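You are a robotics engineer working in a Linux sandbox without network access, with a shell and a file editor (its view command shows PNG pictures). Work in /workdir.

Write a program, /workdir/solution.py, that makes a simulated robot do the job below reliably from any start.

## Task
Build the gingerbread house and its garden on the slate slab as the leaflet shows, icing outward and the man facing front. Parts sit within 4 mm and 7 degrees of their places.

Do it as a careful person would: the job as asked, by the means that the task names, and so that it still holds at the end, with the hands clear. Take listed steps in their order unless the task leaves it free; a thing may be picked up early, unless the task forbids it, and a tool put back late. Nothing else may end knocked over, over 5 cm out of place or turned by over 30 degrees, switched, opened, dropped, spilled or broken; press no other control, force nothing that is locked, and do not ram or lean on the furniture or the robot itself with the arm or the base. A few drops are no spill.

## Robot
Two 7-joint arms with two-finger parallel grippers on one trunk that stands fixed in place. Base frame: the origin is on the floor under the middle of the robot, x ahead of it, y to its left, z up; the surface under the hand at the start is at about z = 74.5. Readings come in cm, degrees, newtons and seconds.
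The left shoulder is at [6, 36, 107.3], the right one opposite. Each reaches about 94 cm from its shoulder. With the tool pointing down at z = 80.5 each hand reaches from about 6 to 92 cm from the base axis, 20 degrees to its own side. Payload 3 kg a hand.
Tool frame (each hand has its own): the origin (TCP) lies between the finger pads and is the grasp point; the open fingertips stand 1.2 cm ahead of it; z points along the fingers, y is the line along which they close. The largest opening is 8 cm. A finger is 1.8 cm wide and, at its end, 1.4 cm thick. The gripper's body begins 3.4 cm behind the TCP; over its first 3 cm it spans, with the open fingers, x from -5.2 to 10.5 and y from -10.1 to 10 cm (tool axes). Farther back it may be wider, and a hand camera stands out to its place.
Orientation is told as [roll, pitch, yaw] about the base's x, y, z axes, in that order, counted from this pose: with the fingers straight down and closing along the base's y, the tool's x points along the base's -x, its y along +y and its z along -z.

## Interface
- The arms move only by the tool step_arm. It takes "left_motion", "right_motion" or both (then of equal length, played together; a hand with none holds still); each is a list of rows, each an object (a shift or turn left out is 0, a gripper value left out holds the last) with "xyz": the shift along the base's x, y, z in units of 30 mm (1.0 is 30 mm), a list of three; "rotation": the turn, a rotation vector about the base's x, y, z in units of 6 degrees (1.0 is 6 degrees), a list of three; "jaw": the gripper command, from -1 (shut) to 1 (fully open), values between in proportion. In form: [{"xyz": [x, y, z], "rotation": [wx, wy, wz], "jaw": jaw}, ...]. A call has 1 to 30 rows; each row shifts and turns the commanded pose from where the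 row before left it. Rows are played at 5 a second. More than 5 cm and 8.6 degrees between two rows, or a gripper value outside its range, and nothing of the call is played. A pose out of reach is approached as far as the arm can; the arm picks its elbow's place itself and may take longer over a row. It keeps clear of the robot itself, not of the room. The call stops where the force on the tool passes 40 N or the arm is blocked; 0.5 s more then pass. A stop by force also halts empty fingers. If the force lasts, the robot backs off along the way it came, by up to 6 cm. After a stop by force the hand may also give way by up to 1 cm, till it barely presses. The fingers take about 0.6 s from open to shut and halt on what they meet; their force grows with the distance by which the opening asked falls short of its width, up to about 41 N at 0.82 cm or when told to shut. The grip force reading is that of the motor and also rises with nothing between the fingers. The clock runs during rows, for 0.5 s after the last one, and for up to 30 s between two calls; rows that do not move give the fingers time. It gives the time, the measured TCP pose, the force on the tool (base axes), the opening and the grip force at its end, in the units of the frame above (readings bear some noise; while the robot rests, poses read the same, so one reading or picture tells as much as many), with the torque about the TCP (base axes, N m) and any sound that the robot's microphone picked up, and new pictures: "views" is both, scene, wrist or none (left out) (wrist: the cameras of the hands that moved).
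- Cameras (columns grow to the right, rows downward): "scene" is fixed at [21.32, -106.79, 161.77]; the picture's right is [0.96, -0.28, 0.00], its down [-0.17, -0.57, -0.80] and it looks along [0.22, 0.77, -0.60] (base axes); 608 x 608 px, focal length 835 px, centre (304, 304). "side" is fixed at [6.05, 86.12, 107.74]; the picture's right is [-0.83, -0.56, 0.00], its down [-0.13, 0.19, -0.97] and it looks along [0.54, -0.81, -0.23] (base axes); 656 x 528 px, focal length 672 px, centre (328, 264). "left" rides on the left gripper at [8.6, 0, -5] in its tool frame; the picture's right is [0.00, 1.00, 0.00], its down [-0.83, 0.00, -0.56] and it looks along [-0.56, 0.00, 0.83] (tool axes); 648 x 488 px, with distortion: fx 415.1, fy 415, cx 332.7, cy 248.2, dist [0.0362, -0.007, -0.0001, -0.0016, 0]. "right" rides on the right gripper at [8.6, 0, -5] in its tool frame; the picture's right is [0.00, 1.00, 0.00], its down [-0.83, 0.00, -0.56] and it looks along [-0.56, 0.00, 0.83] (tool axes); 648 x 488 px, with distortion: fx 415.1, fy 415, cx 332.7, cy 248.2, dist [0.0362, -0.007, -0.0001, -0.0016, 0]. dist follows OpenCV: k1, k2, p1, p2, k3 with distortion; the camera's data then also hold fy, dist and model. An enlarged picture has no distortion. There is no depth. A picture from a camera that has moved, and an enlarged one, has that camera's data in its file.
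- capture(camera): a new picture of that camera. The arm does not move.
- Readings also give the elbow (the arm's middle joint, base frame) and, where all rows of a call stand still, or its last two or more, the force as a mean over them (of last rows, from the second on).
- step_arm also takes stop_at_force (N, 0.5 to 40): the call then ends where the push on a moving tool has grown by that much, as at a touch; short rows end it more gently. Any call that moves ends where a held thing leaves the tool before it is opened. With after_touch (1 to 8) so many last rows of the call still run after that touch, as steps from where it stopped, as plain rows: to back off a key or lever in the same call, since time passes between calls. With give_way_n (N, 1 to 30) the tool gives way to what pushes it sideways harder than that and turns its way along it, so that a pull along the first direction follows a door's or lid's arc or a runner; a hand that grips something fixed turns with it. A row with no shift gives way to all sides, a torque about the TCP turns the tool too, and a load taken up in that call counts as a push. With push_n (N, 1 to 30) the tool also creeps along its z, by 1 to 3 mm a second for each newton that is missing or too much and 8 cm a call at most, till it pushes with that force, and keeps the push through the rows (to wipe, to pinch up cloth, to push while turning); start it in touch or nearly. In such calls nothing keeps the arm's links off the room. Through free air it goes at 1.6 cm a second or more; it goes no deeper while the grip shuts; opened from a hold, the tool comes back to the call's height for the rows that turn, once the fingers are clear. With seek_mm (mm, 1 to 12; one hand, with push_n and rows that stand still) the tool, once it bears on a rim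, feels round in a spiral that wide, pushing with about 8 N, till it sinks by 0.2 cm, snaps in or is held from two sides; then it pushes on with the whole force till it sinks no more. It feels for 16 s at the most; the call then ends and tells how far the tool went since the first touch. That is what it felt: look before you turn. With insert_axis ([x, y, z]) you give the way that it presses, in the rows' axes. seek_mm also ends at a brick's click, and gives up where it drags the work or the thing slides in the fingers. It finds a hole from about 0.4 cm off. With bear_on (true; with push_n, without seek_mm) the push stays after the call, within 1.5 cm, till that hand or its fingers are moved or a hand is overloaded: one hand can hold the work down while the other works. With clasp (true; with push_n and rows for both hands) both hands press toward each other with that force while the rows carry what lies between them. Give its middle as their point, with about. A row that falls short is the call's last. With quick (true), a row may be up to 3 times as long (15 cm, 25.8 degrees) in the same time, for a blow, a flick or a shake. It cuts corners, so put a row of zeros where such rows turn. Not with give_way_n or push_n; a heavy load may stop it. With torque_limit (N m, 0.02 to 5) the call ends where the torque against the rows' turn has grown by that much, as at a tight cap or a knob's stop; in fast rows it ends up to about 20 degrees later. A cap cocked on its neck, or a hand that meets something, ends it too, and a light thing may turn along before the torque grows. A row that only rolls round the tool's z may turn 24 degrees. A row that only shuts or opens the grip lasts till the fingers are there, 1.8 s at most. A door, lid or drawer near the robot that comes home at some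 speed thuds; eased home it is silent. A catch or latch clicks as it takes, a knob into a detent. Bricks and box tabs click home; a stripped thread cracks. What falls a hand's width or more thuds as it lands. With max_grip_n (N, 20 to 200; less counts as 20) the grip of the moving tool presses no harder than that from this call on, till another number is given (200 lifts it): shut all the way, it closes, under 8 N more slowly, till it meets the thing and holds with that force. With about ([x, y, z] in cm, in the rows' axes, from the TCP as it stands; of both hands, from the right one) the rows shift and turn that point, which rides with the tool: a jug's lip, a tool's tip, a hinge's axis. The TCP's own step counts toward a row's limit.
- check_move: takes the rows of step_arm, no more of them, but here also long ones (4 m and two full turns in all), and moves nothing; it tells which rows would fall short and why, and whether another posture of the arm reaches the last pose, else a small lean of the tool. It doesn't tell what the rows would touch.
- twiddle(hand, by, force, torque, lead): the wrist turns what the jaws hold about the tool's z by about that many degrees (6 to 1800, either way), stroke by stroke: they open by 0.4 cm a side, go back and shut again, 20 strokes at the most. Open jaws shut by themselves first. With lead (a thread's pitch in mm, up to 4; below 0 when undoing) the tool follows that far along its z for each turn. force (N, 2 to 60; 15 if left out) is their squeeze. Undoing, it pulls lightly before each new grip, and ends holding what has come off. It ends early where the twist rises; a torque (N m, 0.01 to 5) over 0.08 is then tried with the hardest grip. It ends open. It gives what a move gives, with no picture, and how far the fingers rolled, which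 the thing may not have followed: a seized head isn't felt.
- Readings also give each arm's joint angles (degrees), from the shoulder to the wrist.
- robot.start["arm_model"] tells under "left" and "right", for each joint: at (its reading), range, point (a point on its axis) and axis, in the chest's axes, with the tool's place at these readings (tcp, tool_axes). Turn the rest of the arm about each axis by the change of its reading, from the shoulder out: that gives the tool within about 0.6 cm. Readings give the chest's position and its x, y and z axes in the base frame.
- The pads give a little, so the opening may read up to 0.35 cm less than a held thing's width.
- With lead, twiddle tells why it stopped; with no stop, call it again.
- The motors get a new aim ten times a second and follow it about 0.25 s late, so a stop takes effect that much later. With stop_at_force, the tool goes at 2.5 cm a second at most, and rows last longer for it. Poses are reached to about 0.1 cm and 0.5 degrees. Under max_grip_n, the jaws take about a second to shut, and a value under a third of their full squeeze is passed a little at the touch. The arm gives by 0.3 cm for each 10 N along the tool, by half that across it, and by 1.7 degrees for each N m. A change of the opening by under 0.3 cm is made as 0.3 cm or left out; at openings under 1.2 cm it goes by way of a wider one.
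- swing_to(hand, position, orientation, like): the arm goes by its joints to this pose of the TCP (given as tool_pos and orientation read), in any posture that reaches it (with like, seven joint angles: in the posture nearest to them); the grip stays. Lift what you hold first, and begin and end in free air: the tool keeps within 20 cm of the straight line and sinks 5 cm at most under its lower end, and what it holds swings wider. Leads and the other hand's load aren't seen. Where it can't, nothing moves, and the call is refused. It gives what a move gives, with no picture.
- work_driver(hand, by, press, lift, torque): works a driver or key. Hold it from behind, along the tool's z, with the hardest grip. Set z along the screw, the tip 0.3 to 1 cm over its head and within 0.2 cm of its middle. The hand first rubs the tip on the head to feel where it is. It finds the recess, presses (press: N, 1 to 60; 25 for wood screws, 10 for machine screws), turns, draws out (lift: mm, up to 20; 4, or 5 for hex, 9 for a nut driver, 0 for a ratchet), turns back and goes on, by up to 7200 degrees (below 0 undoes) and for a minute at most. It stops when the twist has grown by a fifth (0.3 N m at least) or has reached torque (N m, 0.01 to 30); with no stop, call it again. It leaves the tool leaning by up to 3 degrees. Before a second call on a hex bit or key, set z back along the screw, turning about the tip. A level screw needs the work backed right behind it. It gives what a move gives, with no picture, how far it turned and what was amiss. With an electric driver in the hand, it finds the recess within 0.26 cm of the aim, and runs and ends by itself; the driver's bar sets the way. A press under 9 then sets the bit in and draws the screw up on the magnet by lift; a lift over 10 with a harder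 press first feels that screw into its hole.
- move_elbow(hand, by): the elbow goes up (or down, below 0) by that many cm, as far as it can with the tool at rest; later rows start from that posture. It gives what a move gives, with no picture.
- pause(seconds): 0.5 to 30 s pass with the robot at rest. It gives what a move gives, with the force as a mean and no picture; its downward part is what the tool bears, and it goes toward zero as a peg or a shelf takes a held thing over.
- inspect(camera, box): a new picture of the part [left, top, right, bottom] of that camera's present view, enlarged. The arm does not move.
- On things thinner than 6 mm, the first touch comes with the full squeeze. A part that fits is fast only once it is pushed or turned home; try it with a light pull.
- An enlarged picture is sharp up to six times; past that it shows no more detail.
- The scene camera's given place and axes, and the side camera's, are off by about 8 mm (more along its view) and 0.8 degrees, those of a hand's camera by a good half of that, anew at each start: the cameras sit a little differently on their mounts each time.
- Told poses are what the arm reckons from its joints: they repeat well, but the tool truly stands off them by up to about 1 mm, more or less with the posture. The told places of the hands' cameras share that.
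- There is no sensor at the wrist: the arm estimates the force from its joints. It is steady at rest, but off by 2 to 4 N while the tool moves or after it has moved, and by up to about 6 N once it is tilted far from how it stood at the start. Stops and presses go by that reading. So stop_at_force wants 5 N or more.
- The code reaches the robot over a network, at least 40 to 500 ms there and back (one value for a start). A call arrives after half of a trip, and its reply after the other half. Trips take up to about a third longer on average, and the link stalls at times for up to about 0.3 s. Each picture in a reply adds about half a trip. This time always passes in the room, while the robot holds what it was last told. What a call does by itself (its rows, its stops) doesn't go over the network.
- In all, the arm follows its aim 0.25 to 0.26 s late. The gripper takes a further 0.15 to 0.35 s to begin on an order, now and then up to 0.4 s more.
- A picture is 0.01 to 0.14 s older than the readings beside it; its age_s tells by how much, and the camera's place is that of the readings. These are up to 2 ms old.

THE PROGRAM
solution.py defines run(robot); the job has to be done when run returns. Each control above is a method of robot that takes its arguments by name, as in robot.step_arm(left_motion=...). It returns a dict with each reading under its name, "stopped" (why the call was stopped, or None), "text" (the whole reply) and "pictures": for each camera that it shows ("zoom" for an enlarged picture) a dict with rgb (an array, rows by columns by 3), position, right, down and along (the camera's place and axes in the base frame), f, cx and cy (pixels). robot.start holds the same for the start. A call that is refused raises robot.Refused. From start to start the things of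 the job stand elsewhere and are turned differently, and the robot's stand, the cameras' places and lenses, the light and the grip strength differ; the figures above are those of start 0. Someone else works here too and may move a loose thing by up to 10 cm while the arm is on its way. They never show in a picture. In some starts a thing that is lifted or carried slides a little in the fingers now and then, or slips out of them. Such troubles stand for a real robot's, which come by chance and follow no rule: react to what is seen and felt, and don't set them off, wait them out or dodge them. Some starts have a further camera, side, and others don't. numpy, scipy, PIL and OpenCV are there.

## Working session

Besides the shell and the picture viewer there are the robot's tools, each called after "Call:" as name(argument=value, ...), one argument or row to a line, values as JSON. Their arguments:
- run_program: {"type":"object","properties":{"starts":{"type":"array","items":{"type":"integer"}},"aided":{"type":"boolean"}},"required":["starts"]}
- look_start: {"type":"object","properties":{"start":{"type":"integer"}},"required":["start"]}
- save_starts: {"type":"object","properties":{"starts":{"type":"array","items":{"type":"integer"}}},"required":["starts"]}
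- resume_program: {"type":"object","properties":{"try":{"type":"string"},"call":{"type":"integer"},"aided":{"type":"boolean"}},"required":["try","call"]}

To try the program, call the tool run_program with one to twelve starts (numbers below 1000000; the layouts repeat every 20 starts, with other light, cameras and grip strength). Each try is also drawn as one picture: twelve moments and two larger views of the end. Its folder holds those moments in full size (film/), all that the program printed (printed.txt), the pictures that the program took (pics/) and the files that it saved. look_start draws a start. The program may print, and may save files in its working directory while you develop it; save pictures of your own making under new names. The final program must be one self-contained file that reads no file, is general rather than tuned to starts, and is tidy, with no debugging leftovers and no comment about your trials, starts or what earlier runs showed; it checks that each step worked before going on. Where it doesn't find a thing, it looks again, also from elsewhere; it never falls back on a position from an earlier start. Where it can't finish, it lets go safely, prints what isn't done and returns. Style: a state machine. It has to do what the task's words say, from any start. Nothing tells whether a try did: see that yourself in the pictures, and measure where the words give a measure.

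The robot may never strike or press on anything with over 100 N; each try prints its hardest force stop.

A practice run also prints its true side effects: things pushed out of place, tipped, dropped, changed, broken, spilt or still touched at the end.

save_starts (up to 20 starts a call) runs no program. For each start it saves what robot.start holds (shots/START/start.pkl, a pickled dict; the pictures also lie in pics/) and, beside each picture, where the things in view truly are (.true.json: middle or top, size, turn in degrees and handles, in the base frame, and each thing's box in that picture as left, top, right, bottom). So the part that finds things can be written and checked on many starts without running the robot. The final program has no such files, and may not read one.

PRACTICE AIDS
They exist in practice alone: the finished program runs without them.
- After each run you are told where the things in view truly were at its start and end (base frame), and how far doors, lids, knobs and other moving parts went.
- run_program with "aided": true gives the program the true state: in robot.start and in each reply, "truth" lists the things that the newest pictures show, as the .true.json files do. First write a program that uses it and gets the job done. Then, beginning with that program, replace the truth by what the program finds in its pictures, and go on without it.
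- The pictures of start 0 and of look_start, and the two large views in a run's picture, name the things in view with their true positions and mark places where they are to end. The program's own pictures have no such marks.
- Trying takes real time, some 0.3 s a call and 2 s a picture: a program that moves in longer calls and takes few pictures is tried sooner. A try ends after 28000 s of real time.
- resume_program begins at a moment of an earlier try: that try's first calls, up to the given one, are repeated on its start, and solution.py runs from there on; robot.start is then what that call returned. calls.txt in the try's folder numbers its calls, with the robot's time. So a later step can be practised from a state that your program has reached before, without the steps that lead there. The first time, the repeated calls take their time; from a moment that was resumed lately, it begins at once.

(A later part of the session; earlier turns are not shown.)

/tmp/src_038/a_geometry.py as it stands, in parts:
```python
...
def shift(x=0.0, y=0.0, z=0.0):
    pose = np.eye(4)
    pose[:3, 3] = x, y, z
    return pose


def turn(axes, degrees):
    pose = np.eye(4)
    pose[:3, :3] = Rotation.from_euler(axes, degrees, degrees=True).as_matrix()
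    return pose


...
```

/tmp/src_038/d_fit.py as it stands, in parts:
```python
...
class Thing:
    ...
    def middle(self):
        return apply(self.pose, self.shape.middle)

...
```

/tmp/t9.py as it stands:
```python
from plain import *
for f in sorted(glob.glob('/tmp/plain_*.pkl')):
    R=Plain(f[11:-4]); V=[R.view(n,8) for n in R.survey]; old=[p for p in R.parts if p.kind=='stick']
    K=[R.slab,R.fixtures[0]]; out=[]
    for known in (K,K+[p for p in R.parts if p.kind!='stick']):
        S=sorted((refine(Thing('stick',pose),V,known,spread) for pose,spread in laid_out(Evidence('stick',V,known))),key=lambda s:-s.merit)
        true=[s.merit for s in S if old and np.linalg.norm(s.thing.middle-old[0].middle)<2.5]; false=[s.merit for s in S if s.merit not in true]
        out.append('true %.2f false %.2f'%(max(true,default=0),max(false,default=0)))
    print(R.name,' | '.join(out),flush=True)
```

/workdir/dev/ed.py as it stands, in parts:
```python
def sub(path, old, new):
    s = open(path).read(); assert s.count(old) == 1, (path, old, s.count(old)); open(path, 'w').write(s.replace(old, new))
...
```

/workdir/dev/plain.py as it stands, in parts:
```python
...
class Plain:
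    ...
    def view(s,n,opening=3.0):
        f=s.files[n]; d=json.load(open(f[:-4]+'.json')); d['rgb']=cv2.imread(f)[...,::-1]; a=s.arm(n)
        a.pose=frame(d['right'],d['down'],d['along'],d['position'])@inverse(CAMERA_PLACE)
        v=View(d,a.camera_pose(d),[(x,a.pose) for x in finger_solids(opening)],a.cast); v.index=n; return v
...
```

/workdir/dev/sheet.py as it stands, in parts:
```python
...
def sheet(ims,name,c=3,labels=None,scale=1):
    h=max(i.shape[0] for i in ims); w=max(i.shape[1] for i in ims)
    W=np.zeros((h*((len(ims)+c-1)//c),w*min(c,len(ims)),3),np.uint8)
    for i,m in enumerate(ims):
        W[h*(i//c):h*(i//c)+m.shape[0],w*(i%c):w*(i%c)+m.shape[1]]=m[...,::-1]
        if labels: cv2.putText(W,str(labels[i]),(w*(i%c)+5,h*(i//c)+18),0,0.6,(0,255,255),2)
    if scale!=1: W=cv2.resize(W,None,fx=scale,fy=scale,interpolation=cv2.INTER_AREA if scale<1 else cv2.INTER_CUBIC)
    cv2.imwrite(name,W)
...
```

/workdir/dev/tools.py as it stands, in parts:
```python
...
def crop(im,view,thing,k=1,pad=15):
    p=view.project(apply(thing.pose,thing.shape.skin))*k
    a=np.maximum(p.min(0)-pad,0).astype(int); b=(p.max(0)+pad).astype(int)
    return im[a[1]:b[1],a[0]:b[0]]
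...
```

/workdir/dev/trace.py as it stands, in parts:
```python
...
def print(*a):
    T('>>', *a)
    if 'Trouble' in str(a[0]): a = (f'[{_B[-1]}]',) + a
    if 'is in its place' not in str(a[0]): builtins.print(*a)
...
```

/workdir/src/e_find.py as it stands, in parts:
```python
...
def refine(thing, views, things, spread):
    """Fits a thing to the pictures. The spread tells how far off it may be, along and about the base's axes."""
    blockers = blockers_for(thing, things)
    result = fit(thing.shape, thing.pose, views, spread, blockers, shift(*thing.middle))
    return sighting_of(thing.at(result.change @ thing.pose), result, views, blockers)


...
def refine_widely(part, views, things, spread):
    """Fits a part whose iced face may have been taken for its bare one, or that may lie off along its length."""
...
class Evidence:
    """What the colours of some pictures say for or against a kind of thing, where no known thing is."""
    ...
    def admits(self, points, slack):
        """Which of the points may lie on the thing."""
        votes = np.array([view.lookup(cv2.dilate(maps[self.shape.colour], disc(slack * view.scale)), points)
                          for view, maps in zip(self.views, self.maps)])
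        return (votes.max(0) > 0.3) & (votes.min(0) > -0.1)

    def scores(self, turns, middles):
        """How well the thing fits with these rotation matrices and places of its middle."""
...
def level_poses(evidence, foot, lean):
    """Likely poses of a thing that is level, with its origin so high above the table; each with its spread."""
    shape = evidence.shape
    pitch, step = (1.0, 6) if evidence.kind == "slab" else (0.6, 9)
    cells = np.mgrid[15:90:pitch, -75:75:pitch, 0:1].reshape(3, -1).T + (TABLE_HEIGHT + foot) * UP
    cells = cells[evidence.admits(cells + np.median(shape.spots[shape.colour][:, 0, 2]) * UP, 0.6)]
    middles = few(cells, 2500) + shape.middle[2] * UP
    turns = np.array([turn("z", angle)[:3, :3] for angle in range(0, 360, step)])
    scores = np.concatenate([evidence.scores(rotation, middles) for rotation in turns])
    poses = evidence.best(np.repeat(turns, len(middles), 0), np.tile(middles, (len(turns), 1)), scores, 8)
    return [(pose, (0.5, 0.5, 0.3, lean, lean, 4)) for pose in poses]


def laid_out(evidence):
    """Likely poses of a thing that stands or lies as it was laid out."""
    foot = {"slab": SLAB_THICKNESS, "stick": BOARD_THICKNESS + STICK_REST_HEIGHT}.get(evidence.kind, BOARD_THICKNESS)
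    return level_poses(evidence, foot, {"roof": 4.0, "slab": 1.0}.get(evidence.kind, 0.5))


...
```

```bash
cd /workdir; ls runs/038_start508; cat runs/038_start508/printed.txt; head -5 runs/038_start508/calls.txt; grep -n -i "stop" runs/038_start508/calls.txt | grep -v stop_at_force | head; cat src/c_arm.py
```

```text
calls.txt
film
film.png
pics
printed.txt
solution.py
The left wall is in its place.
The right wall is in its place.
The door gable is in its place.
The plain gable is in its place.
The left roof is in its place.
The right roof is in its place.
The candy stick is in its place.
The right short tree is in its place.
The left short tree is in its place.
The right tall tree is in its place.
The left tall tree is in its place.
The man is in its place.
The fence is in its place.
The house and its garden are built.
1 1.6 s swing_to
2 3.2 s swing_to
3 4.7 s swing_to
4 6.8 s swing_to
5 6.9 s capture


# ---------------------------------------------------------------- the arms

FINGERS_DOWN = turn("y", 180)
FULL_OPENING = 8.0
EMPTY = 0.4
GRIP_FORCE, DRAG_FORCE = 20.0, 5.0
MAX_ROWS = 30
APPROACH = 4.5
GRASP_PLAY = 1.6
RELEASE_PLAY = 1.0
JOINT_MARGIN, AT_EASE = 6.0, 18.0
COLUMN_RADIUS = 14.5
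CAMERA_PLACE = frame((0, 1, 0), (-0.827, 0, -0.562), (-0.562, 0, 0.827), (8.6, 0, -5))


class Trouble(Exception):
    """A step did not work."""


class Slipped(Trouble):
    """The held part has left the fingers."""

    def __init__(self, part):
        super().__init__(f"the {part.kind} slipped out of the fingers")
        self.part = part


class Chain:
    """The kinematics of one arm."""

    def __init__(self, model, chest):
        self.rest, self.limits = np.array(model["at"]), np.array(model["range"])
        self.points = apply(chest, model["point"])
        self.axes = np.array(model["axis"]) @ chest[:3, :3].T
        self.tool = chest @ frame(*model["tool_axes"], model["tcp"])
        self.shoulder = self.points[0]
        self.outward = np.sign(self.shoulder[1])

    def forward(self, joints):
        """The tool's pose, and a point on and the direction of each joint's axis."""
        pose, points, axes = np.eye(4), np.empty((7, 3)), np.empty((7, 3))
        for i, angle in enumerate(np.radians(joints - self.rest)):
            points[i], axes[i] = pose[:3, :3] @ self.points[i] + pose[:3, 3], pose[:3, :3] @ self.axes[i]
            step = np.eye(4)
            step[:3, :3] = cv2.Rodrigues(self.axes[i] * angle)[0]
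            step[:3, 3] = self.points[i] - step[:3, :3] @ self.points[i]
            pose = pose @ step
        return pose @ self.tool, points, axes

    def ease(self, joints):
        """How many degrees the joints are from their limits, from a stretched elbow and from a straight wrist."""
        if joints is None:
            return -np.inf
        return min(*(joints - self.limits[:, 0]), *(self.limits[:, 1] - joints), joints[3] - 32, abs(joints[5]) + 3)

    def follow(self, goal, seed):
        """Joint angles near the seed that reach the pose without a roll of the upper arm, or None."""
        joints, free = np.array(seed, float), [0, 1, 3, 4, 5, 6]
        joints[3] = max(joints[3], 45)
        for _ in range(20):
            tool, points, axes = self.forward(joints)
            error = difference(tool, goal)
            if np.abs(error).max() < 0.03:
                return joints
            jacobian = np.c_[np.radians(np.cross(axes, tool[:3, 3] - points)), axes][free]
            step = np.linalg.solve(jacobian @ jacobian.T + 1e-4 * np.eye(6), jacobian @ error)
            joints[free] += step * min(1, 25 / np.abs(step).max())
        return None

    def posture(self, goal, roll):
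        """Joint angles that reach the pose with the upper arm rolled so far and the elbow high, or None."""
        toward = heading(goal[:3, 3] - self.shoulder) * self.axes[0, 2]
        seed = np.array([toward - 0.8 * roll, 15, roll, 110, 0, 60, 0])
        left = self.forward(seed)[0][:3, :3].T @ goal[:3, :3]
        seed[6] = heading((left[0, 0] + left[1, 1], left[1, 0] - left[0, 1])) * np.sign(self.axes[6] @ self.tool[:3, 2])
        joints = self.follow(goal, seed)
        if joints is None:
            return None
        elbow = self.forward(joints)[1][3]
        if roll and (abs(joints[1]) > 50 or elbow[1] * self.outward < 22):
            return None
        joints[6] = wrapped(joints[6] - self.limits[6].mean()) + self.limits[6].mean()
        return joints

    def solve(self, goal):
        """Joint angles that reach the pose at ease, with the elbow as upright as that allows; or None."""
        stretch, postures = np.linalg.norm(apply(goal, (0, 0, -21)) - self.shoulder), [None]
        for roll in [] if stretch > 82 else [0] if stretch > 62 else [0, 30, -30, 55, -55, 75, -75]:
            postures.append(self.posture(goal, roll * self.outward))
            if self.ease(postures[-1]) > AT_EASE:
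                break
        best = max(postures, key=self.ease)
        return best if self.ease(best) > JOINT_MARGIN and self.clears_column(best) else None

    def bend(self, first, last):
        """How far the hand, on its way by the joints from one posture to another, strays from the straight way."""
        poses = [self.forward(joints)[0] for joints in np.linspace(first, last, 5)]
        steps = np.linspace(np.zeros(6), difference(poses[0], poses[-1]), 5)
        return max(np.dot(gap(pose, advanced(poses[0], step)), (1, 0.2)) for pose, step in zip(poses, steps))

    def spheres(self, joints):
        """Centres and radii of spheres that cover the arm and its hand."""
        tool, points, _ = self.forward(joints)
        line = [points[0], points[3], points[4], apply(tool, (0, 0, -21)), apply(tool, (0, 0, -10))]
        links = np.concatenate([np.linspace(a, b, count)
                                for a, b, count in zip(line, line[1:], (5, 7, 2, 3))])
        hand = apply(tool, [(0, -7, -7), (0, 7, -7), (8.5, 0, -7), (0, 0, -2)])
        return np.r_[links, hand], np.r_[np.full(len(links), 7.0), np.full(len(hand), 4.5)]

    def link_room(self, joints, points):
        """The least distance of the arm, from its elbow to its wrist, from the points and from the table."""
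        centres, radii = (values[5:14] for values in self.spheres(joints))
        points = points[points[:, 2] > centres[:, 2].min() - 12]
        return (cdist(points, centres) - radii).min(initial=(centres[:, 2] - radii).min() - TABLE_HEIGHT)

    def clears_column(self, joints):
        """Whether the arm keeps its distance from the column on which the other arm stands."""
        centres, radii = self.spheres(joints)
        offsets = centres - self.shoulder * (1, -1, 1)
        offsets[:, 2] = np.maximum(offsets[:, 2], 0)
        return (np.linalg.norm(offsets, axis=1) - radii).min() > COLUMN_RADIUS


class Arm:
    """One arm with its gripper and its camera."""

    def __init__(self, robot, side):
        self.robot, self.side = robot, side
        chest = frame(*robot.start["chest axes"], robot.start["chest position"])
        self.chain = Chain(robot.start["arm_model"][side], chest)
        self.mount = np.eye(4)
        self.cast = np.array([0.08, 0.07])
        self.held = None
        self.in_hand = None
        self.retreat = None
        self.dead_ends = []
        self.read(robot.start)
        self.aim = self.pose

    def read(self, reply):
        self.pose = (shift(*reply[f"{self.side}_tool_pos"])
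                     @ turn("xyz", reply[f"{self.side}_orientation"]) @ FINGERS_DOWN)
        self.joints = np.array(reply[f"{self.side}_joint angles"])
        self.opening = reply[f"{self.side}_grip_width"]
        self.stopped = reply.get("stopped")
        if self.held:
            self.held.pose = self.pose @ self.in_hand
            if self.opening < EMPTY:
                part, self.held = self.held, None
                self.aim = self.pose
                raise Slipped(part)

    def finish(self, reply, aim):
        """Takes in the reply to a motion, and tells whether it ran to its end."""
        self.read(reply)
        arrived = not self.stopped and gap(self.pose, aim)[0] < 0.6
        self.aim = aim if arrived else self.pose
        return arrived

    def move(self, goal, pace=3.0, **options):
        """Goes in a straight line, by so many cm a row. False where it does not get there."""
        step = difference(self.aim, goal)
        if np.abs(step).max() < 0.01:
            return True
        count = int(max(np.linalg.norm(step[:3]) / pace, np.linalg.norm(step[3:]) / min(8, 6 * pace))) + 1
        step = step / count
        row = {"xyz": list(step[:3] / 3), "rotation": list(step[3:] / 6)}
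        for done in range(0, count, MAX_ROWS):
            rows = [row] * min(MAX_ROWS, count - done)
            reply = self.robot.step_arm(**{f"{self.side}_motion": rows}, **options)
            if not self.finish(reply, advanced(self.aim, step * len(rows))):
                return False
        return True

    def swing(self, goal, joints, splits=4):
        """Goes by the joints, in legs too short to stray from that way. False where it does not get there."""
        orientation = Rotation.from_matrix((goal @ FINGERS_DOWN)[:3, :3]).as_euler("xyz", degrees=True)
        if not splits or self.chain.bend(self.joints, joints) < (1.2 if self.held else 2.0):
            with suppress(self.robot.Refused):
                reply = self.robot.swing_to(hand=self.side, position=list(goal[:3, 3]),
                                            orientation=list(orientation), like=list(joints))
                return self.finish(reply, goal)
        halfway = (self.joints + joints) / 2
        return splits > 0 and (self.swing(self.chain.forward(halfway)[0], halfway, splits - 1)
                               and self.swing(goal, joints, splits - 1))

    def set_jaws(self, opening):
        row = {"jaw": 2 * min(opening / FULL_OPENING, 1) - 1}
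        self.read(self.robot.step_arm(**{f"{self.side}_motion": [row]}, max_grip_n=GRIP_FORCE))

    def hold(self, part, pose):
        if not self.held:
            self.retreat = None
        self.held, self.in_hand, part.pose = part, inverse(self.pose) @ pose, pose

    def let_go(self, way_back):
        self.held, self.retreat = None, self.aim @ shift(z=-way_back)
        self.set_jaws(self.opening + RELEASE_PLAY + 0.1)

    def withdraw(self):
        """Takes the hand back out from among the things, if it is there."""
        retreat, self.retreat = self.retreat, None
        return retreat is None or self.move(retreat, 0.5, stop_at_force=15)

    def set_down(self):
        """Lowers the held part till it touches something, and lets go of it."""
        height = lowest(self.held.shape.solids, self.held.pose) - TABLE_HEIGHT
        self.move(moved(self.aim, -(height + 1) * UP), 0.3, stop_at_force=6)
        self.let_go(APPROACH)
        self.withdraw()

    def drag(self, change):
        """Feels down for what lies under the fingers, and draws it along by this change of its pose."""
        self.move(self.aim @ shift(z=1.2), 0.12, stop_at_force=6)
        self.move(change @ self.aim, 0.3, push_n=DRAG_FORCE, stop_at_force=20)
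        self.retreat = self.aim @ shift(z=-APPROACH)
        self.withdraw()

    def solids(self):
        """The hand's solids, each with the pose that it is given in."""
        return [(solid, self.pose) for solid in HAND_BODY + finger_solids(round(self.opening, 2))]

    def camera_pose(self, picture):
        """Where the camera is, by the picture's told axes and the calibrated mount."""
        told = frame(picture["right"], picture["down"], picture["along"])
        told[:3, 3] = self.pose[:3, 3] + (told @ inverse(CAMERA_PLACE))[:3, :3] @ CAMERA_PLACE[:3, 3]
        return told @ self.mount


def looking(target, distance, azimuth, elevation, roll=0.0):
    """The tool's pose whose camera looks at the target, along that heading and so far down."""
    camera = turn("z", azimuth) @ turn("y", elevation) @ frame((0, 1, 0), (0, 0, 1), (1, 0, 0)) @ turn("z", roll)
    return shift(*target) @ camera @ shift(z=-distance) @ inverse(CAMERA_PLACE)
```

```bash
cd /workdir; export PYTHONPATH=dev:/tmp:$PYTHONPATH; export OMP_NUM_THREADS=1 OPENBLAS_NUM_THREADS=1
cat > /tmp/t10.py <<'E'
from plain import *
ims=[]
for name in ('034_start214','034_start212'):
    R=Plain(name); V=[R.view(n,8) for n in R.survey]; K=[R.slab]+R.fixtures+[p for p in R.parts if p.kind!='stick']
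    b=[f for f in R.fixtures if f.kind=='second board'][0]; t=Thing('stick',b.pose@shift(-1,4.5,1.3)@turn('z',90))
    S=refine_widely(t,V,K,(.4,.4,.3,1,1,3)); t=S.thing; print(name,t.middle,S.merit,[p.middle for p in R.parts if p.kind=='stick'])
    K=K[:2]+K[4:]
    E=Evidence('stick',V,K); print('score',E.scores(t.pose[:3,:3],t.middle[None]),'admits',E.admits(t.middle[None],0.6))
    for pose,spread in laid_out(E): print('   ',pose[:3,3],E.scores(pose[:3,:3],pose[None,:3,3]),'%.2f'%refine(Thing('stick',pose),V,K,spread).merit)
    for v,m in list(zip(V,E.maps))[2:]:
        ims+=[cv2.resize(crop(x,v,t,1,25),(400,400)) for x in (v.rgb.astype('u1'),np.uint8(255*np.dstack([m['white']+0.4]*3).clip(0,1)))]
sheet(ims,'/tmp/s.png',4,list('12345678'),0.8)
E
python3 /tmp/t10.py
```

```text
034_start214 [ 46.73 -33.67  76.67] 0.5174334268266986 []
score [1.22] admits [ True]
    [ 35.4 -23.4  76.6] [2.2] 0.13
    [ 28.2 -24.   76.6] [2.04] 0.07
    [ 28.2 -24.   76.6] [1.97] 0.07
    [ 37.8 -23.4  76.6] [1.94] 0.12
    [ 34.8 -23.4  76.6] [1.88] 0.13
    [ 33.6 -23.4  76.6] [1.8] 0.13
    [ 28.2 -22.2  76.6] [1.78] 0.06
    [ 30.6 -23.4  76.6] [1.69] 0.05
034_start212 [ 65.5  -36.26  76.47] 0.47842458363255347 [array([ 65.52, -36.29,  76.46])]
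score [2.27] admits [ True]
    [ 66.  -38.4  76.6] [2.37] 0.29
    [ 65.4 -33.   76.6] [2.27] 0.24
    [ 65.4 -31.2  76.6] [1.81] 0.16
    [ 66.  -38.4  76.6] [1.64] 0.29
    [ 65.4 -34.2  76.6] [1.61] 0.28
    [ 52.2 -28.2  76.6] [1.47] 0.11
    [ 52.2 -28.2  76.6] [1.47] 0.11
    [ 64.8 -32.4  76.6] [1.34] 0.25
```

View /tmp/s.png

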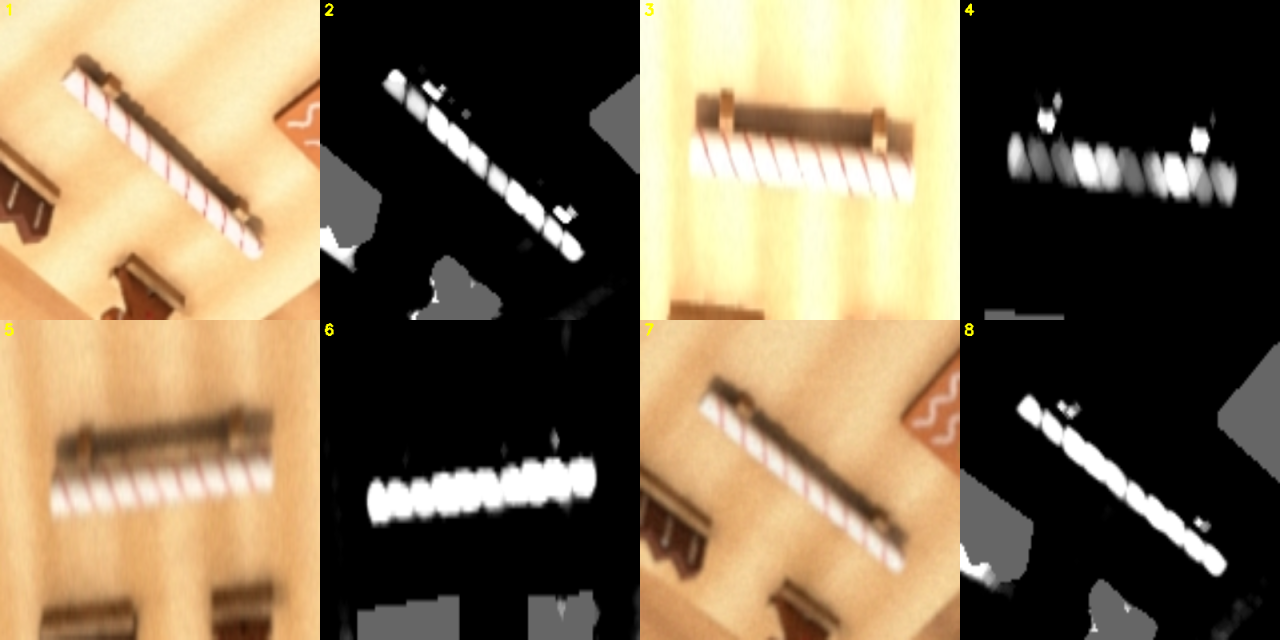

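```bash
cd /workdir; export PYTHONPATH=dev:/tmp:$PYTHONPATH; export OMP_NUM_THREADS=1 OPENBLAS_NUM_THREADS=1
python3 - <<'E'
from ed import *
sub('src/e_find.py','''    pitch, step = (1.0, 6) if evidence.kind == "slab" else (0.6, 9)
''','''    pitch, span, step = {"slab": (1.0, 360, 6), "stick": (0.6, 180, 4)}.get(evidence.kind, (0.6, 360, 9))
''')
sub('src/e_find.py','for angle in range(0, 360, step)]','for angle in range(0, span, step)]')
E
(python3 /tmp/t9.py > /tmp/o1.txt 2>&1 &
python3 /tmp/t5.py 038_start519 480 2000 6 > /tmp/o2.txt 2>&1; wait); awk '{print $1,$3,$8}' /tmp/o1.txt | tr '\n' ';'; echo; grep -o " m0\.[0-9]*" /tmp/o2.txt | sort | tail -4;  ./build.sh dev/trace.py
```

```text
034_start203 0.64 0.64;034_start212 0.46 0.45;034_start214 0.00 0.00;034_start304 0.66 0.66;034_start306 0.49 0.49;034_start307 0.49 0.47;034_start308 0.59 0.58;034_start309 0.52 0.52;034_start311 0.66 0.66;034_start313 0.67 0.67;034_start319 0.65 0.65;034_start323 0.68 0.68;035_start400 0.52 0.52;035_start401 0.52 0.52;035_start402 0.67 0.68;035_start405 0.65 0.65;035_start407 0.69 0.69;035_start410 0.67 0.67;035_start412 0.53 0.54;035_start414 0.70 0.70;035_start415 0.51 0.51;035_start416 0.65 0.65;035_start417 0.67 0.67;035_start418 0.65 0.66;038_start503 0.64 0.64;038_start504 0.64 0.64;038_start506 0.63 0.63;038_start508 0.63 0.63;038_start509 0.46 0.46;038_start511 0.62 0.63;038_start513 0.57 0.57;038_start519 0.73 0.73;038_start520 0.51 0.51;038_start527 0.60 0.60;038_start534 0.65 0.65;038_start536 0.72 0.72;
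 m0.25
 m0.26
 m0.28
 m0.28
2480 solution.py
```

Call:
resume_program(
  try="038_start508",
  call=1,
)

```text
start 508: the program ran to its end; ended at 931 s after 607 calls; force stops 0; side effects: none; picture: runs/039_start508/film.png
truly, at the start (base frame, cm): slate slab middle [52.9, -5.1, 75.6], turned -88.0 degrees; gingerbread wall middle [41.9, 21.8, 78.3], turned -92.0 degrees; gingerbread door gable middle [56.4, 21.2, 80.9], turned -92.0 degrees; short biscuit tree middle [42.3, 33.3, 78.3], turned -92.0 degrees; tall biscuit tree middle [56.8, 32.7, 79.3], turned -92.0 degrees; gingerbread roof middle [43.2, -30.9, 76.4], turned -95.0 degrees; gingerbread wall middle [48.9, 21.5, 78.3], turned -92.0 degrees; gingerbread plain gable middle [64.4, 21.0, 80.9], turned -92.0 degrees; short biscuit tree middle [49.3, 33.0, 78.3], turned -92.0 degrees; tall biscuit tree middle [64.8, 32.4, 79.3], turned -92.0 degrees; gingerbread roof middle [42.3, -41.9, 76.4], turned -95.0 degrees; gingerbread man middle [61.1, -32.9, 78.6], turned -95.0 degrees; chocolate biscuit fence middle [60.3, -42.9, 77.0], turned -95.0 degrees; candy stick middle [54.2, -37.4, 76.6], turned -7.0 degrees; first biscuit board middle [53.5, 25.3, 75.3], turned -92.0 degrees; second biscuit board middle [49.6, -38.0, 75.4], turned -95.0 degrees
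truly, at the end (base frame, cm): slate slab middle [52.9, -5.1, 75.6], turned -88.0 degrees; gingerbread wall middle [55.2, -0.5, 78.9], turned -178.0 degrees; gingerbread door gable middle [50.9, -5.1, 81.5], turned -88.0 degrees; short biscuit tree middle [57.3, -16.1, 78.9], turned -88.0 degrees; tall biscuit tree middle [57.3, -16.1, 79.9], turned -178.0 degrees; gingerbread roof middle [55.5, -8.5, 85.6], turned -88.0 degrees; gingerbread wall middle [55.5, -9.5, 78.9], turned 2.0 degrees; gingerbread plain gable middle [59.8, -4.8, 81.5], turned 92.0 degrees; short biscuit tree middle [56.5, 6.3, 78.9], turned -88.0 degrees; tall biscuit tree middle [56.5, 6.3, 79.9], turned -178.0 degrees; gingerbread roof middle [55.3, -1.4, 85.6], turned -88.0 degrees; gingerbread man middle [45.6, 3.2, 79.2], turned -88.0 degrees; chocolate biscuit fence middle [46.2, -13.8, 77.6], turned 92.0 degrees; candy stick middle [55.4, -4.9, 87.7], turned -88.0 degrees; second biscuit board middle [49.7, -38.0, 75.4], turned -95.0 degrees
The house and its garden are built.
```

```bash
cd /workdir; cat > /tmp/cmp.py <<'E'
import sys,difflib
def load(n):
    r=[l.split() for l in open(f'runs/{n}/calls.txt')]; t=[0]+[float(x[1]) for x in r]
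    return [(x[3],b-a) for x,a,b in zip(r,t,t[1:])]
A,B=load(sys.argv[1]),load(sys.argv[2]); print(len(A),len(B))
M=difflib.SequenceMatcher(None,[a[0] for a in A],[b[0] for b in B],autojunk=False)
for op,i,j,k,l in M.get_opcodes():
    if op!='equal': print(op,i+1,[(a[0][:5],round(a[1],1)) for a in A[i:j]],k+1,[(a[0][:5],round(a[1],1)) for a in B[k:l]])
    else:
        for d in range(j-i):
            if A[i+d][0]=='step_arm' and abs(A[i+d][1]-B[k+d][1])>0.75: print('   dur',i+d+1,k+d+1,round(A[i+d][1],1),round(B[k+d][1],1))
E
python3 /tmp/cmp.py 038_start508 039_start508; grep -n "STOP\|force" runs/039_start508/trace.txt | head; ls runs/038_start508/film
```

```text
603 601
delete 62 [('swing', 28.0)] 62 []
   dur 318 317 2.6 1.8
delete 321 [('swing', 1.2), ('swing', 1.3)] 320 []
delete 338 [('step_', 6.3)] 335 []
delete 341 [('swing', 2.0), ('swing', 1.8), ('step_', 3.0)] 337 []
   dur 471 464 7.3 8.3
delete 505 [('swing', 1.6), ('swing', 1.6)] 498 []
delete 510 [('swing', 1.3)] 501 []
insert 530 [] 520 [('swing', 1.4), ('swing', 1.5), ('captu', 0.1), ('captu', 0.2), ('inspe', 0.2), ('step_', 1.5)]
   dur 551 547 14.7 13.6
insert 570 [] 566 [('swing', 1.5), ('swing', 1.5)]
00_0s.png
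01_37s.png
02_61s.png
03_124s.png
04_181s.png
05_226s.png
06_315s.png
07_397s.png
08_553s.png
09_764s.png
10_847s.png
11_944s.png
```

```bash
cd /workdir; awk '/call (29|30|31|32|33|34)[0-9] /{p=1} /call 35[0-9] /{p=0} p' runs/039_start508/trace.txt | cut -c1-170; paste <(sed -n 305,352p runs/038_start508/calls.txt) <(sed -n 305,352p runs/039_start508/calls.txt)
```

```text
align [right roof] call 291 t 435.7 real 692
insert [right roof] call 292 t 437.6 real 694
   fit#98 slab v[89, 90] agree 0.63 seen 463 [-0.06  0.17  0.   -0.01  0.02 -0.01]
   fit#99 slab v[88] agree 0.67 seen 80 [-0.07 -0.08 -0.03 -0.01  0.01 -0.03]
   fit#100 roof v[88, 90] agree 0.67 seen 538 tool [-0.02 -0.06  0.03  0.    0.12 -0.16]
release [right roof] call 298 t 442.4 real 705
check [right roof] call 300 t 447.1 real 711
   fit#101 slab v[92, 93] agree 0.65 seen 615 [-0.06  0.16  0.01  0.01  0.01  0.03]
   fit#102 slab v[91] agree 0.62 seen 125 [-0.05 -0.07 -0.03 -0.02 -0.02 -0.07]
   fit#103 roof v[91, 93] agree 0.66 seen 842 [0.02 0.01 0.04 0.23 0.05 0.04]
>> The right roof is in its place.
choose [] call 303 t 447.1 real 714
locate [candy stick] call 303 t 447.1 real 714
   fit#104 slab v[94, 95] agree 0.53 seen 161 [-0.09  0.09 -0.04  0.02 -0.04  0.13]
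   fit#105 stick v[95] agree 0.81 seen 122 [-0.05 -0.1  -0.06  0.52  0.49  0.03]
decide [candy stick] call 307 t 453.8 real 722
   transfer NO PLAN 1s
   relay NO PLAN 3s
   fetch right [-0.  -0.   0.8] w 1.0 tilt 1 False drop 0.0 cost 0.9 0s
reach [candy stick] call 307 t 453.8 real 726
   fit#106 stick v[96] agree 0.70 seen 124 [-0.01  0.08 -0.06  0.1  -0.03  0.06]
grasp [candy stick] call 310 t 461.2 real 733
   fit#107 stick v[97] agree 0.61 seen 70 [ 0.01  0.    0.02  0.   -0.01  0.02]
   closed 0.87
lift [candy stick] call 314 t 464.9 real 740
carry [candy stick] call 315 t 469.6 real 743
   setting right [-0.  -0.   0.8] w 0.87 tilt 1 0 drop 0.05 cost 1.5 0s
   fit#108 slab v[99, 100] agree 0.68 seen 390 [-0.04  0.03 -0.07  0.02 -0.03  0.  ]
   fit#109 slab v[98] agree 0.60 seen 316 [-0.   -0.07 -0.03  0.   -0.01 -0.02]
   fit#110 stick v[98, 100] agree 0.51 seen 121 tool [ 0.08 -0.05 -0.06  0.1   0.46  0.07]
align [candy stick] call 328 t 488.7 real 774
insert [candy stick] call 329 t 490.7 real 775
   fit#111 slab v[102, 103] agree 0.68 seen 412 [-0.01 -0.05 -0.08  0.02 -0.05  0.01]
   fit#112 slab v[101] agree 0.60 seen 194 [ 0.03 -0.05 -0.02 -0.01 -0.04  0.01]
   fit#113 stick v[101, 103] agree 0.65 seen 91 tool [-0.02  0.02 -0.    0.02 -0.36  0.08]
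release [candy stick] call 335 t 495.4 real 786
check [candy stick] call 337 t 500.1 real 792
   fit#114 slab v[105, 106] agree 0.68 seen 415 [-0.01 -0.05 -0.06  0.02 -0.05 -0.01]
   fit#115 slab v[104] agree 0.60 seen 351 [ 0.02 -0.06  0.01 -0.    0.   -0.01]
   fit#116 stick v[104, 106] agree 0.69 seen 188 [ 0.02  0.03  0.04 -0.08  0.08  0.03]
>> The candy stick is in its place.
choose [] call 340 t 500.1 real 795
locate [right short tree] call 340 t 500.1 real 795
   fit#117 slab v[107, 108] agree 0.00 seen 0 [0. 0. 0. 0. 0. 0.]
   fit#118 short tree v[108] agree 0.80 seen 144 [-0.    0.14 -0.12  0.06 -0.41  0.47]
decide [right short tree] call 344 t 508.1 real 804
   transfer right [-0.8   0.    3.85] w 0.7 tilt 0 0 drop 0.05 cost 3.0 9s
reach [right short tree] call 344 t 508.1 real 814
   fit#119 short tree v[109] agree 0.75 seen 67 [ 0.07 -0.23  0.06  0.27  0.18 -0.27]
305 473.2 s capture	305 462.3 s step_arm
306 474.3 s step_arm	306 464.9 s step_arm
307 476.7 s step_arm	307 465.1 s capture
308 476.8 s capture	308 467.8 s step_arm
309 479.1 s step_arm	309 469.6 s step_arm
310 480.9 s step_arm	310 472.0 s swing_to
311 482.6 s swing_to	311 474.2 s swing_to
312 484.8 s swing_to	312 475.7 s swing_to
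313 486.2 s swing_to	313 477.1 s swing_to
314 487.7 s swing_to	314 478.3 s step_arm
315 488.9 s step_arm	315 480.6 s swing_to
316 491.2 s swing_to	316 482.2 s swing_to
317 492.7 s swing_to	317 484.0 s step_arm
318 495.3 s step_arm	318 486.2 s swing_to
319 497.2 s swing_to	319 488.7 s swing_to
320 498.5 s swing_to	320 488.8 s capture
321 499.7 s swing_to	321 489.0 s capture
322 501.0 s swing_to	322 489.2 s inspect
323 501.2 s capture	323 490.7 s step_arm
324 501.4 s capture	324 491.5 s step_arm
325 501.6 s inspect	325 494.2 s step_arm
326 503.0 s step_arm	326 495.4 s step_arm
327 503.8 s step_arm	327 495.5 s capture
328 506.6 s step_arm	328 495.7 s capture
329 507.9 s step_arm	329 495.9 s inspect
330 508.0 s capture	330 497.5 s step_arm
331 508.2 s capture	331 500.1 s step_arm
332 508.4 s inspect	332 500.2 s capture
333 510.0 s step_arm	333 500.4 s capture
334 512.6 s step_arm	334 500.6 s inspect
335 512.8 s capture	335 506.3 s swing_to
336 513.1 s capture	336 508.1 s swing_to
337 513.4 s inspect	337 508.2 s capture
338 519.7 s step_arm	338 508.4 s inspect
339 521.5 s swing_to	339 519.4 s step_arm
340 523.3 s swing_to	340 521.3 s swing_to
341 525.3 s swing_to	341 523.0 s swing_to
342 527.1 s swing_to	342 524.8 s swing_to
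343 530.1 s step_arm	343 526.6 s swing_to
344 530.3 s capture	344 529.0 s swing_to
345 530.5 s inspect	345 531.3 s swing_to
346 541.1 s step_arm	346 533.1 s step_arm
347 543.0 s swing_to	347 533.2 s capture
348 544.8 s swing_to	348 534.2 s step_arm
349 546.5 s swing_to	349 536.6 s step_arm
350 548.3 s swing_to	350 536.8 s capture
351 550.8 s swing_to	351 538.9 s step_arm
352 553.0 s swing_to	352 540.8 s step_arm
```

```bash
cd /workdir; sed -i "s/A\[i+d\]\[0\]=='step_arm' and abs(A\[i+d\]\[1\]-B\[k+d\]\[1\])>0.75/abs(A[i+d][1]-B[k+d][1])>0.35 and A[i+d-1][0] not in ('capture','inspect')/" /tmp/cmp.py; python3 /tmp/cmp.py 038_start508 039_start508 | grep dur | tr '\n' ';'; cp solution.py /tmp/dev_now.py; cat > solution.py <<'E'
def run(robot):
    print(robot.start.get("stopped"), robot.start["clock"])
E
```

```text
   dur 4 4 2.1 1.3;   dur 24 24 1.7 2.4;   dur 26 26 2.3 1.5;   dur 28 28 1.5 2.2;   dur 34 34 2.4 3.2;   dur 47 47 2.2 1.5;   dur 49 49 2.1 1.3;   dur 50 50 1.2 2.0;   dur 54 54 1.4 2.2;   dur 63 62 1.7 21.5;   dur 65 64 1.7 2.6;   dur 80 79 1.7 2.4;   dur 129 128 1.9 2.4;   dur 166 165 2.7 1.8;   dur 167 166 1.7 2.5;   dur 224 223 2.3 1.5;   dur 236 235 2.2 1.5;   dur 238 237 1.5 2.2;   dur 241 240 2.2 1.5;   dur 246 245 2.2 3.0;   dur 247 246 2.3 1.6;   dur 264 263 2.0 1.3;   dur 265 264 1.4 1.9;   dur 266 265 1.4 2.2;   dur 270 269 1.8 2.5;   dur 283 282 2.0 2.8;   dur 311 310 1.7 2.4;   dur 318 317 2.6 1.8;   dur 320 319 1.3 2.5;   dur 339 335 1.8 5.7;   dur 362 355 2.1 1.3;   dur 364 357 1.3 2.0;   dur 365 358 7.0 6.4;   dur 367 360 1.7 2.3;   dur 368 361 2.3 1.7;   dur 369 362 1.5 2.3;   dur 374 367 0.9 1.6;   dur 386 379 2.2 1.5;   dur 402 395 1.4 2.1;   dur 403 396 1.9 2.6;   dur 443 436 1.3 2.1;   dur 444 437 1.4 2.1;   dur 446 439 2.8 2.4;   dur 468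 461 1.5 2.2;   dur 486 479 1.7 2.5;   dur 512 502 2.1 1.4;   dur 521 511 1.3 2.0;   dur 523 513 1.4 2.1;   dur 529 519 1.3 1.7;   dur 548 544 1.6 2.5;   dur 566 562 2.5 2.9;   dur 567 563 1.7 2.2;
```

Call:
resume_program(
  try="038_start508",
  call=330,
)

```text
start 508: the program ran to its end; ended at 507 s after 0 calls; force stops 0; side effects: gb roof0 is still touched; gb roof1 is still touched; gb stick is still touched; picture: runs/040_start508/film.png
truly, at the start (base frame, cm): slate slab middle [52.9, -5.1, 75.6], turned -88.0 degrees; gingerbread wall middle [41.9, 21.8, 78.3], turned -92.0 degrees; gingerbread door gable middle [56.4, 21.2, 80.9], turned -92.0 degrees; short biscuit tree middle [42.3, 33.3, 78.3], turned -92.0 degrees; tall biscuit tree middle [56.8, 32.7, 79.3], turned -92.0 degrees; gingerbread roof middle [43.2, -30.9, 76.4], turned -95.0 degrees; gingerbread wall middle [48.9, 21.5, 78.3], turned -92.0 degrees; gingerbread plain gable middle [64.4, 21.0, 80.9], turned -92.0 degrees; short biscuit tree middle [49.3, 33.0, 78.3], turned -92.0 degrees; tall biscuit tree middle [64.8, 32.4, 79.3], turned -92.0 degrees; gingerbread roof middle [42.3, -41.9, 76.4], turned -95.0 degrees; gingerbread man middle [61.1, -32.9, 78.6], turned -95.0 degrees; chocolate biscuit fence middle [60.3, -42.9, 77.0], turned -95.0 degrees; candy stick middle [54.2, -37.4, 76.6], turned -7.0 degrees; first biscuit board middle [53.5, 25.3, 75.3], turned -92.0 degrees; second biscuit board middle [49.6, -38.0, 75.4], turned -95.0 degrees
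truly, at the end (base frame, cm): slate slab middle [52.9, -5.1, 75.6], turned -88.0 degrees; gingerbread wall middle [55.2, -0.5, 78.9], turned -178.0 degrees; gingerbread door gable middle [50.9, -5.1, 81.5], turned -88.0 degrees; short biscuit tree middle [42.4, 33.3, 78.3], turned -92.0 degrees; tall biscuit tree middle [56.9, 32.7, 79.3], turned -92.0 degrees; gingerbread roof middle [55.5, -8.5, 85.6], turned -88.0 degrees; gingerbread wall middle [55.5, -9.5, 78.9], turned 2.0 degrees; gingerbread plain gable middle [59.8, -4.8, 81.5], turned 92.0 degrees; short biscuit tree middle [49.4, 33.0, 78.3], turned -92.0 degrees; tall biscuit tree middle [64.9, 32.4, 79.3], turned -92.0 degrees; gingerbread roof middle [55.3, -1.4, 85.6], turned -88.0 degrees; gingerbread man middle [61.1, -32.9, 78.6], turned -95.0 degrees; chocolate biscuit fence middle [60.2, -42.9, 77.0], turned -95.0 degrees; candy stick middle [55.4, -4.9, 87.9], turned 80.0 degrees; gingerbread leaflet middle [86.7, -12.6, 87.8], turned -90.0 degrees; first biscuit board middle [53.6, 25.3, 75.3], turned -92.0 degrees
None 507.4
```

Call:
resume_program(
  try="038_start508",
  call=600,
)

```text
start 508: the program ran to its end; ended at 942 s after 0 calls; force stops 0; side effects: none; picture: runs/041_start508/film.png
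truly, at the start (base frame, cm): slate slab middle [52.9, -5.1, 75.6], turned -88.0 degrees; gingerbread wall middle [41.9, 21.8, 78.3], turned -92.0 degrees; gingerbread door gable middle [56.4, 21.2, 80.9], turned -92.0 degrees; short biscuit tree middle [42.3, 33.3, 78.3], turned -92.0 degrees; tall biscuit tree middle [56.8, 32.7, 79.3], turned -92.0 degrees; gingerbread roof middle [43.2, -30.9, 76.4], turned -95.0 degrees; gingerbread wall middle [48.9, 21.5, 78.3], turned -92.0 degrees; gingerbread plain gable middle [64.4, 21.0, 80.9], turned -92.0 degrees; short biscuit tree middle [49.3, 33.0, 78.3], turned -92.0 degrees; tall biscuit tree middle [64.8, 32.4, 79.3], turned -92.0 degrees; gingerbread roof middle [42.3, -41.9, 76.4], turned -95.0 degrees; gingerbread man middle [61.1, -32.9, 78.6], turned -95.0 degrees; chocolate biscuit fence middle [60.3, -42.9, 77.0], turned -95.0 degrees; candy stick middle [54.2, -37.4, 76.6], turned -7.0 degrees; first biscuit board middle [53.5, 25.3, 75.3], turned -92.0 degrees; second biscuit board middle [49.6, -38.0, 75.4], turned -95.0 degrees
truly, at the end (base frame, cm): slate slab middle [52.9, -5.1, 75.6], turned -88.0 degrees; gingerbread wall middle [55.2, -0.5, 78.9], turned -178.0 degrees; gingerbread door gable middle [50.9, -5.1, 81.5], turned -88.0 degrees; short biscuit tree middle [57.3, -16.2, 78.9], turned -88.0 degrees; tall biscuit tree middle [57.2, -16.3, 79.9], turned -178.0 degrees; gingerbread roof middle [55.5, -8.5, 85.6], turned -88.0 degrees; gingerbread wall middle [55.5, -9.5, 78.9], turned 2.0 degrees; gingerbread plain gable middle [59.8, -4.8, 81.5], turned 92.0 degrees; short biscuit tree middle [56.5, 6.3, 78.9], turned -88.0 degrees; tall biscuit tree middle [56.6, 6.3, 79.9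], turned -178.0 degrees; gingerbread roof middle [55.3, -1.4, 85.6], turned -88.0 degrees; gingerbread man middle [45.6, 3.1, 79.2], turned -88.0 degrees; chocolate biscuit fence middle [46.1, -13.8, 77.6], turned 92.0 degrees; candy stick middle [55.4, -4.9, 87.7], turned 92.0 degrees; second biscuit board middle [49.6, -38.0, 75.4], turned -95.0 degrees
None 942.4
```

```bash
cd /workdir; cp /tmp/dev_now.py solution.py; paste <(tail -22 runs/038_start508/calls.txt) <(tail -22 runs/039_start508/calls.txt); tail -22 runs/039_start508/trace.txt | cut -c1-150 | grep -v "fit#"
```

```text
582 905.2 s capture	580 891.8 s capture
583 905.3 s capture	581 892.0 s capture
584 905.5 s inspect	582 892.1 s inspect
585 908.0 s swing_to	583 894.5 s swing_to
586 909.5 s swing_to	584 896.0 s swing_to
587 911.2 s swing_to	585 897.9 s swing_to
588 913.0 s swing_to	586 899.7 s swing_to
589 914.7 s swing_to	587 901.4 s swing_to
590 916.2 s step_arm	588 903.0 s step_arm
591 919.0 s swing_to	589 905.8 s swing_to
592 921.8 s swing_to	590 908.7 s swing_to
593 922.0 s capture	591 908.8 s capture
594 926.2 s swing_to	592 913.0 s swing_to
595 926.3 s capture	593 913.1 s capture
596 928.5 s swing_to	594 915.4 s swing_to
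597 930.5 s swing_to	595 917.5 s swing_to
598 930.7 s capture	596 917.6 s capture
599 933.6 s swing_to	597 920.5 s swing_to
600 936.4 s swing_to	598 923.2 s swing_to
601 936.5 s capture	599 923.4 s capture
602 942.6 s swing_to	600 929.4 s swing_to
603 944.3 s swing_to	601 931.1 s swing_to
release [fence] call 583 t 886.5 real 1336
check [fence] call 585 t 891.6 real 1341
>> The fence is in its place.
choose [] call 588 t 891.6 real 1344
review [] call 588 t 891.6 real 1344
finish [] call 605 t 923.2 real 1375
>> The house and its garden are built.
mounts [array([ 0.21,  0.38, -1.08,  0.29, -0.33, -0.35]), array([-0.51, -0.08,  0.33, -0.35,  0.29, -0.2 ])] casts [array([0.08, 0.07], dtype=float32
```

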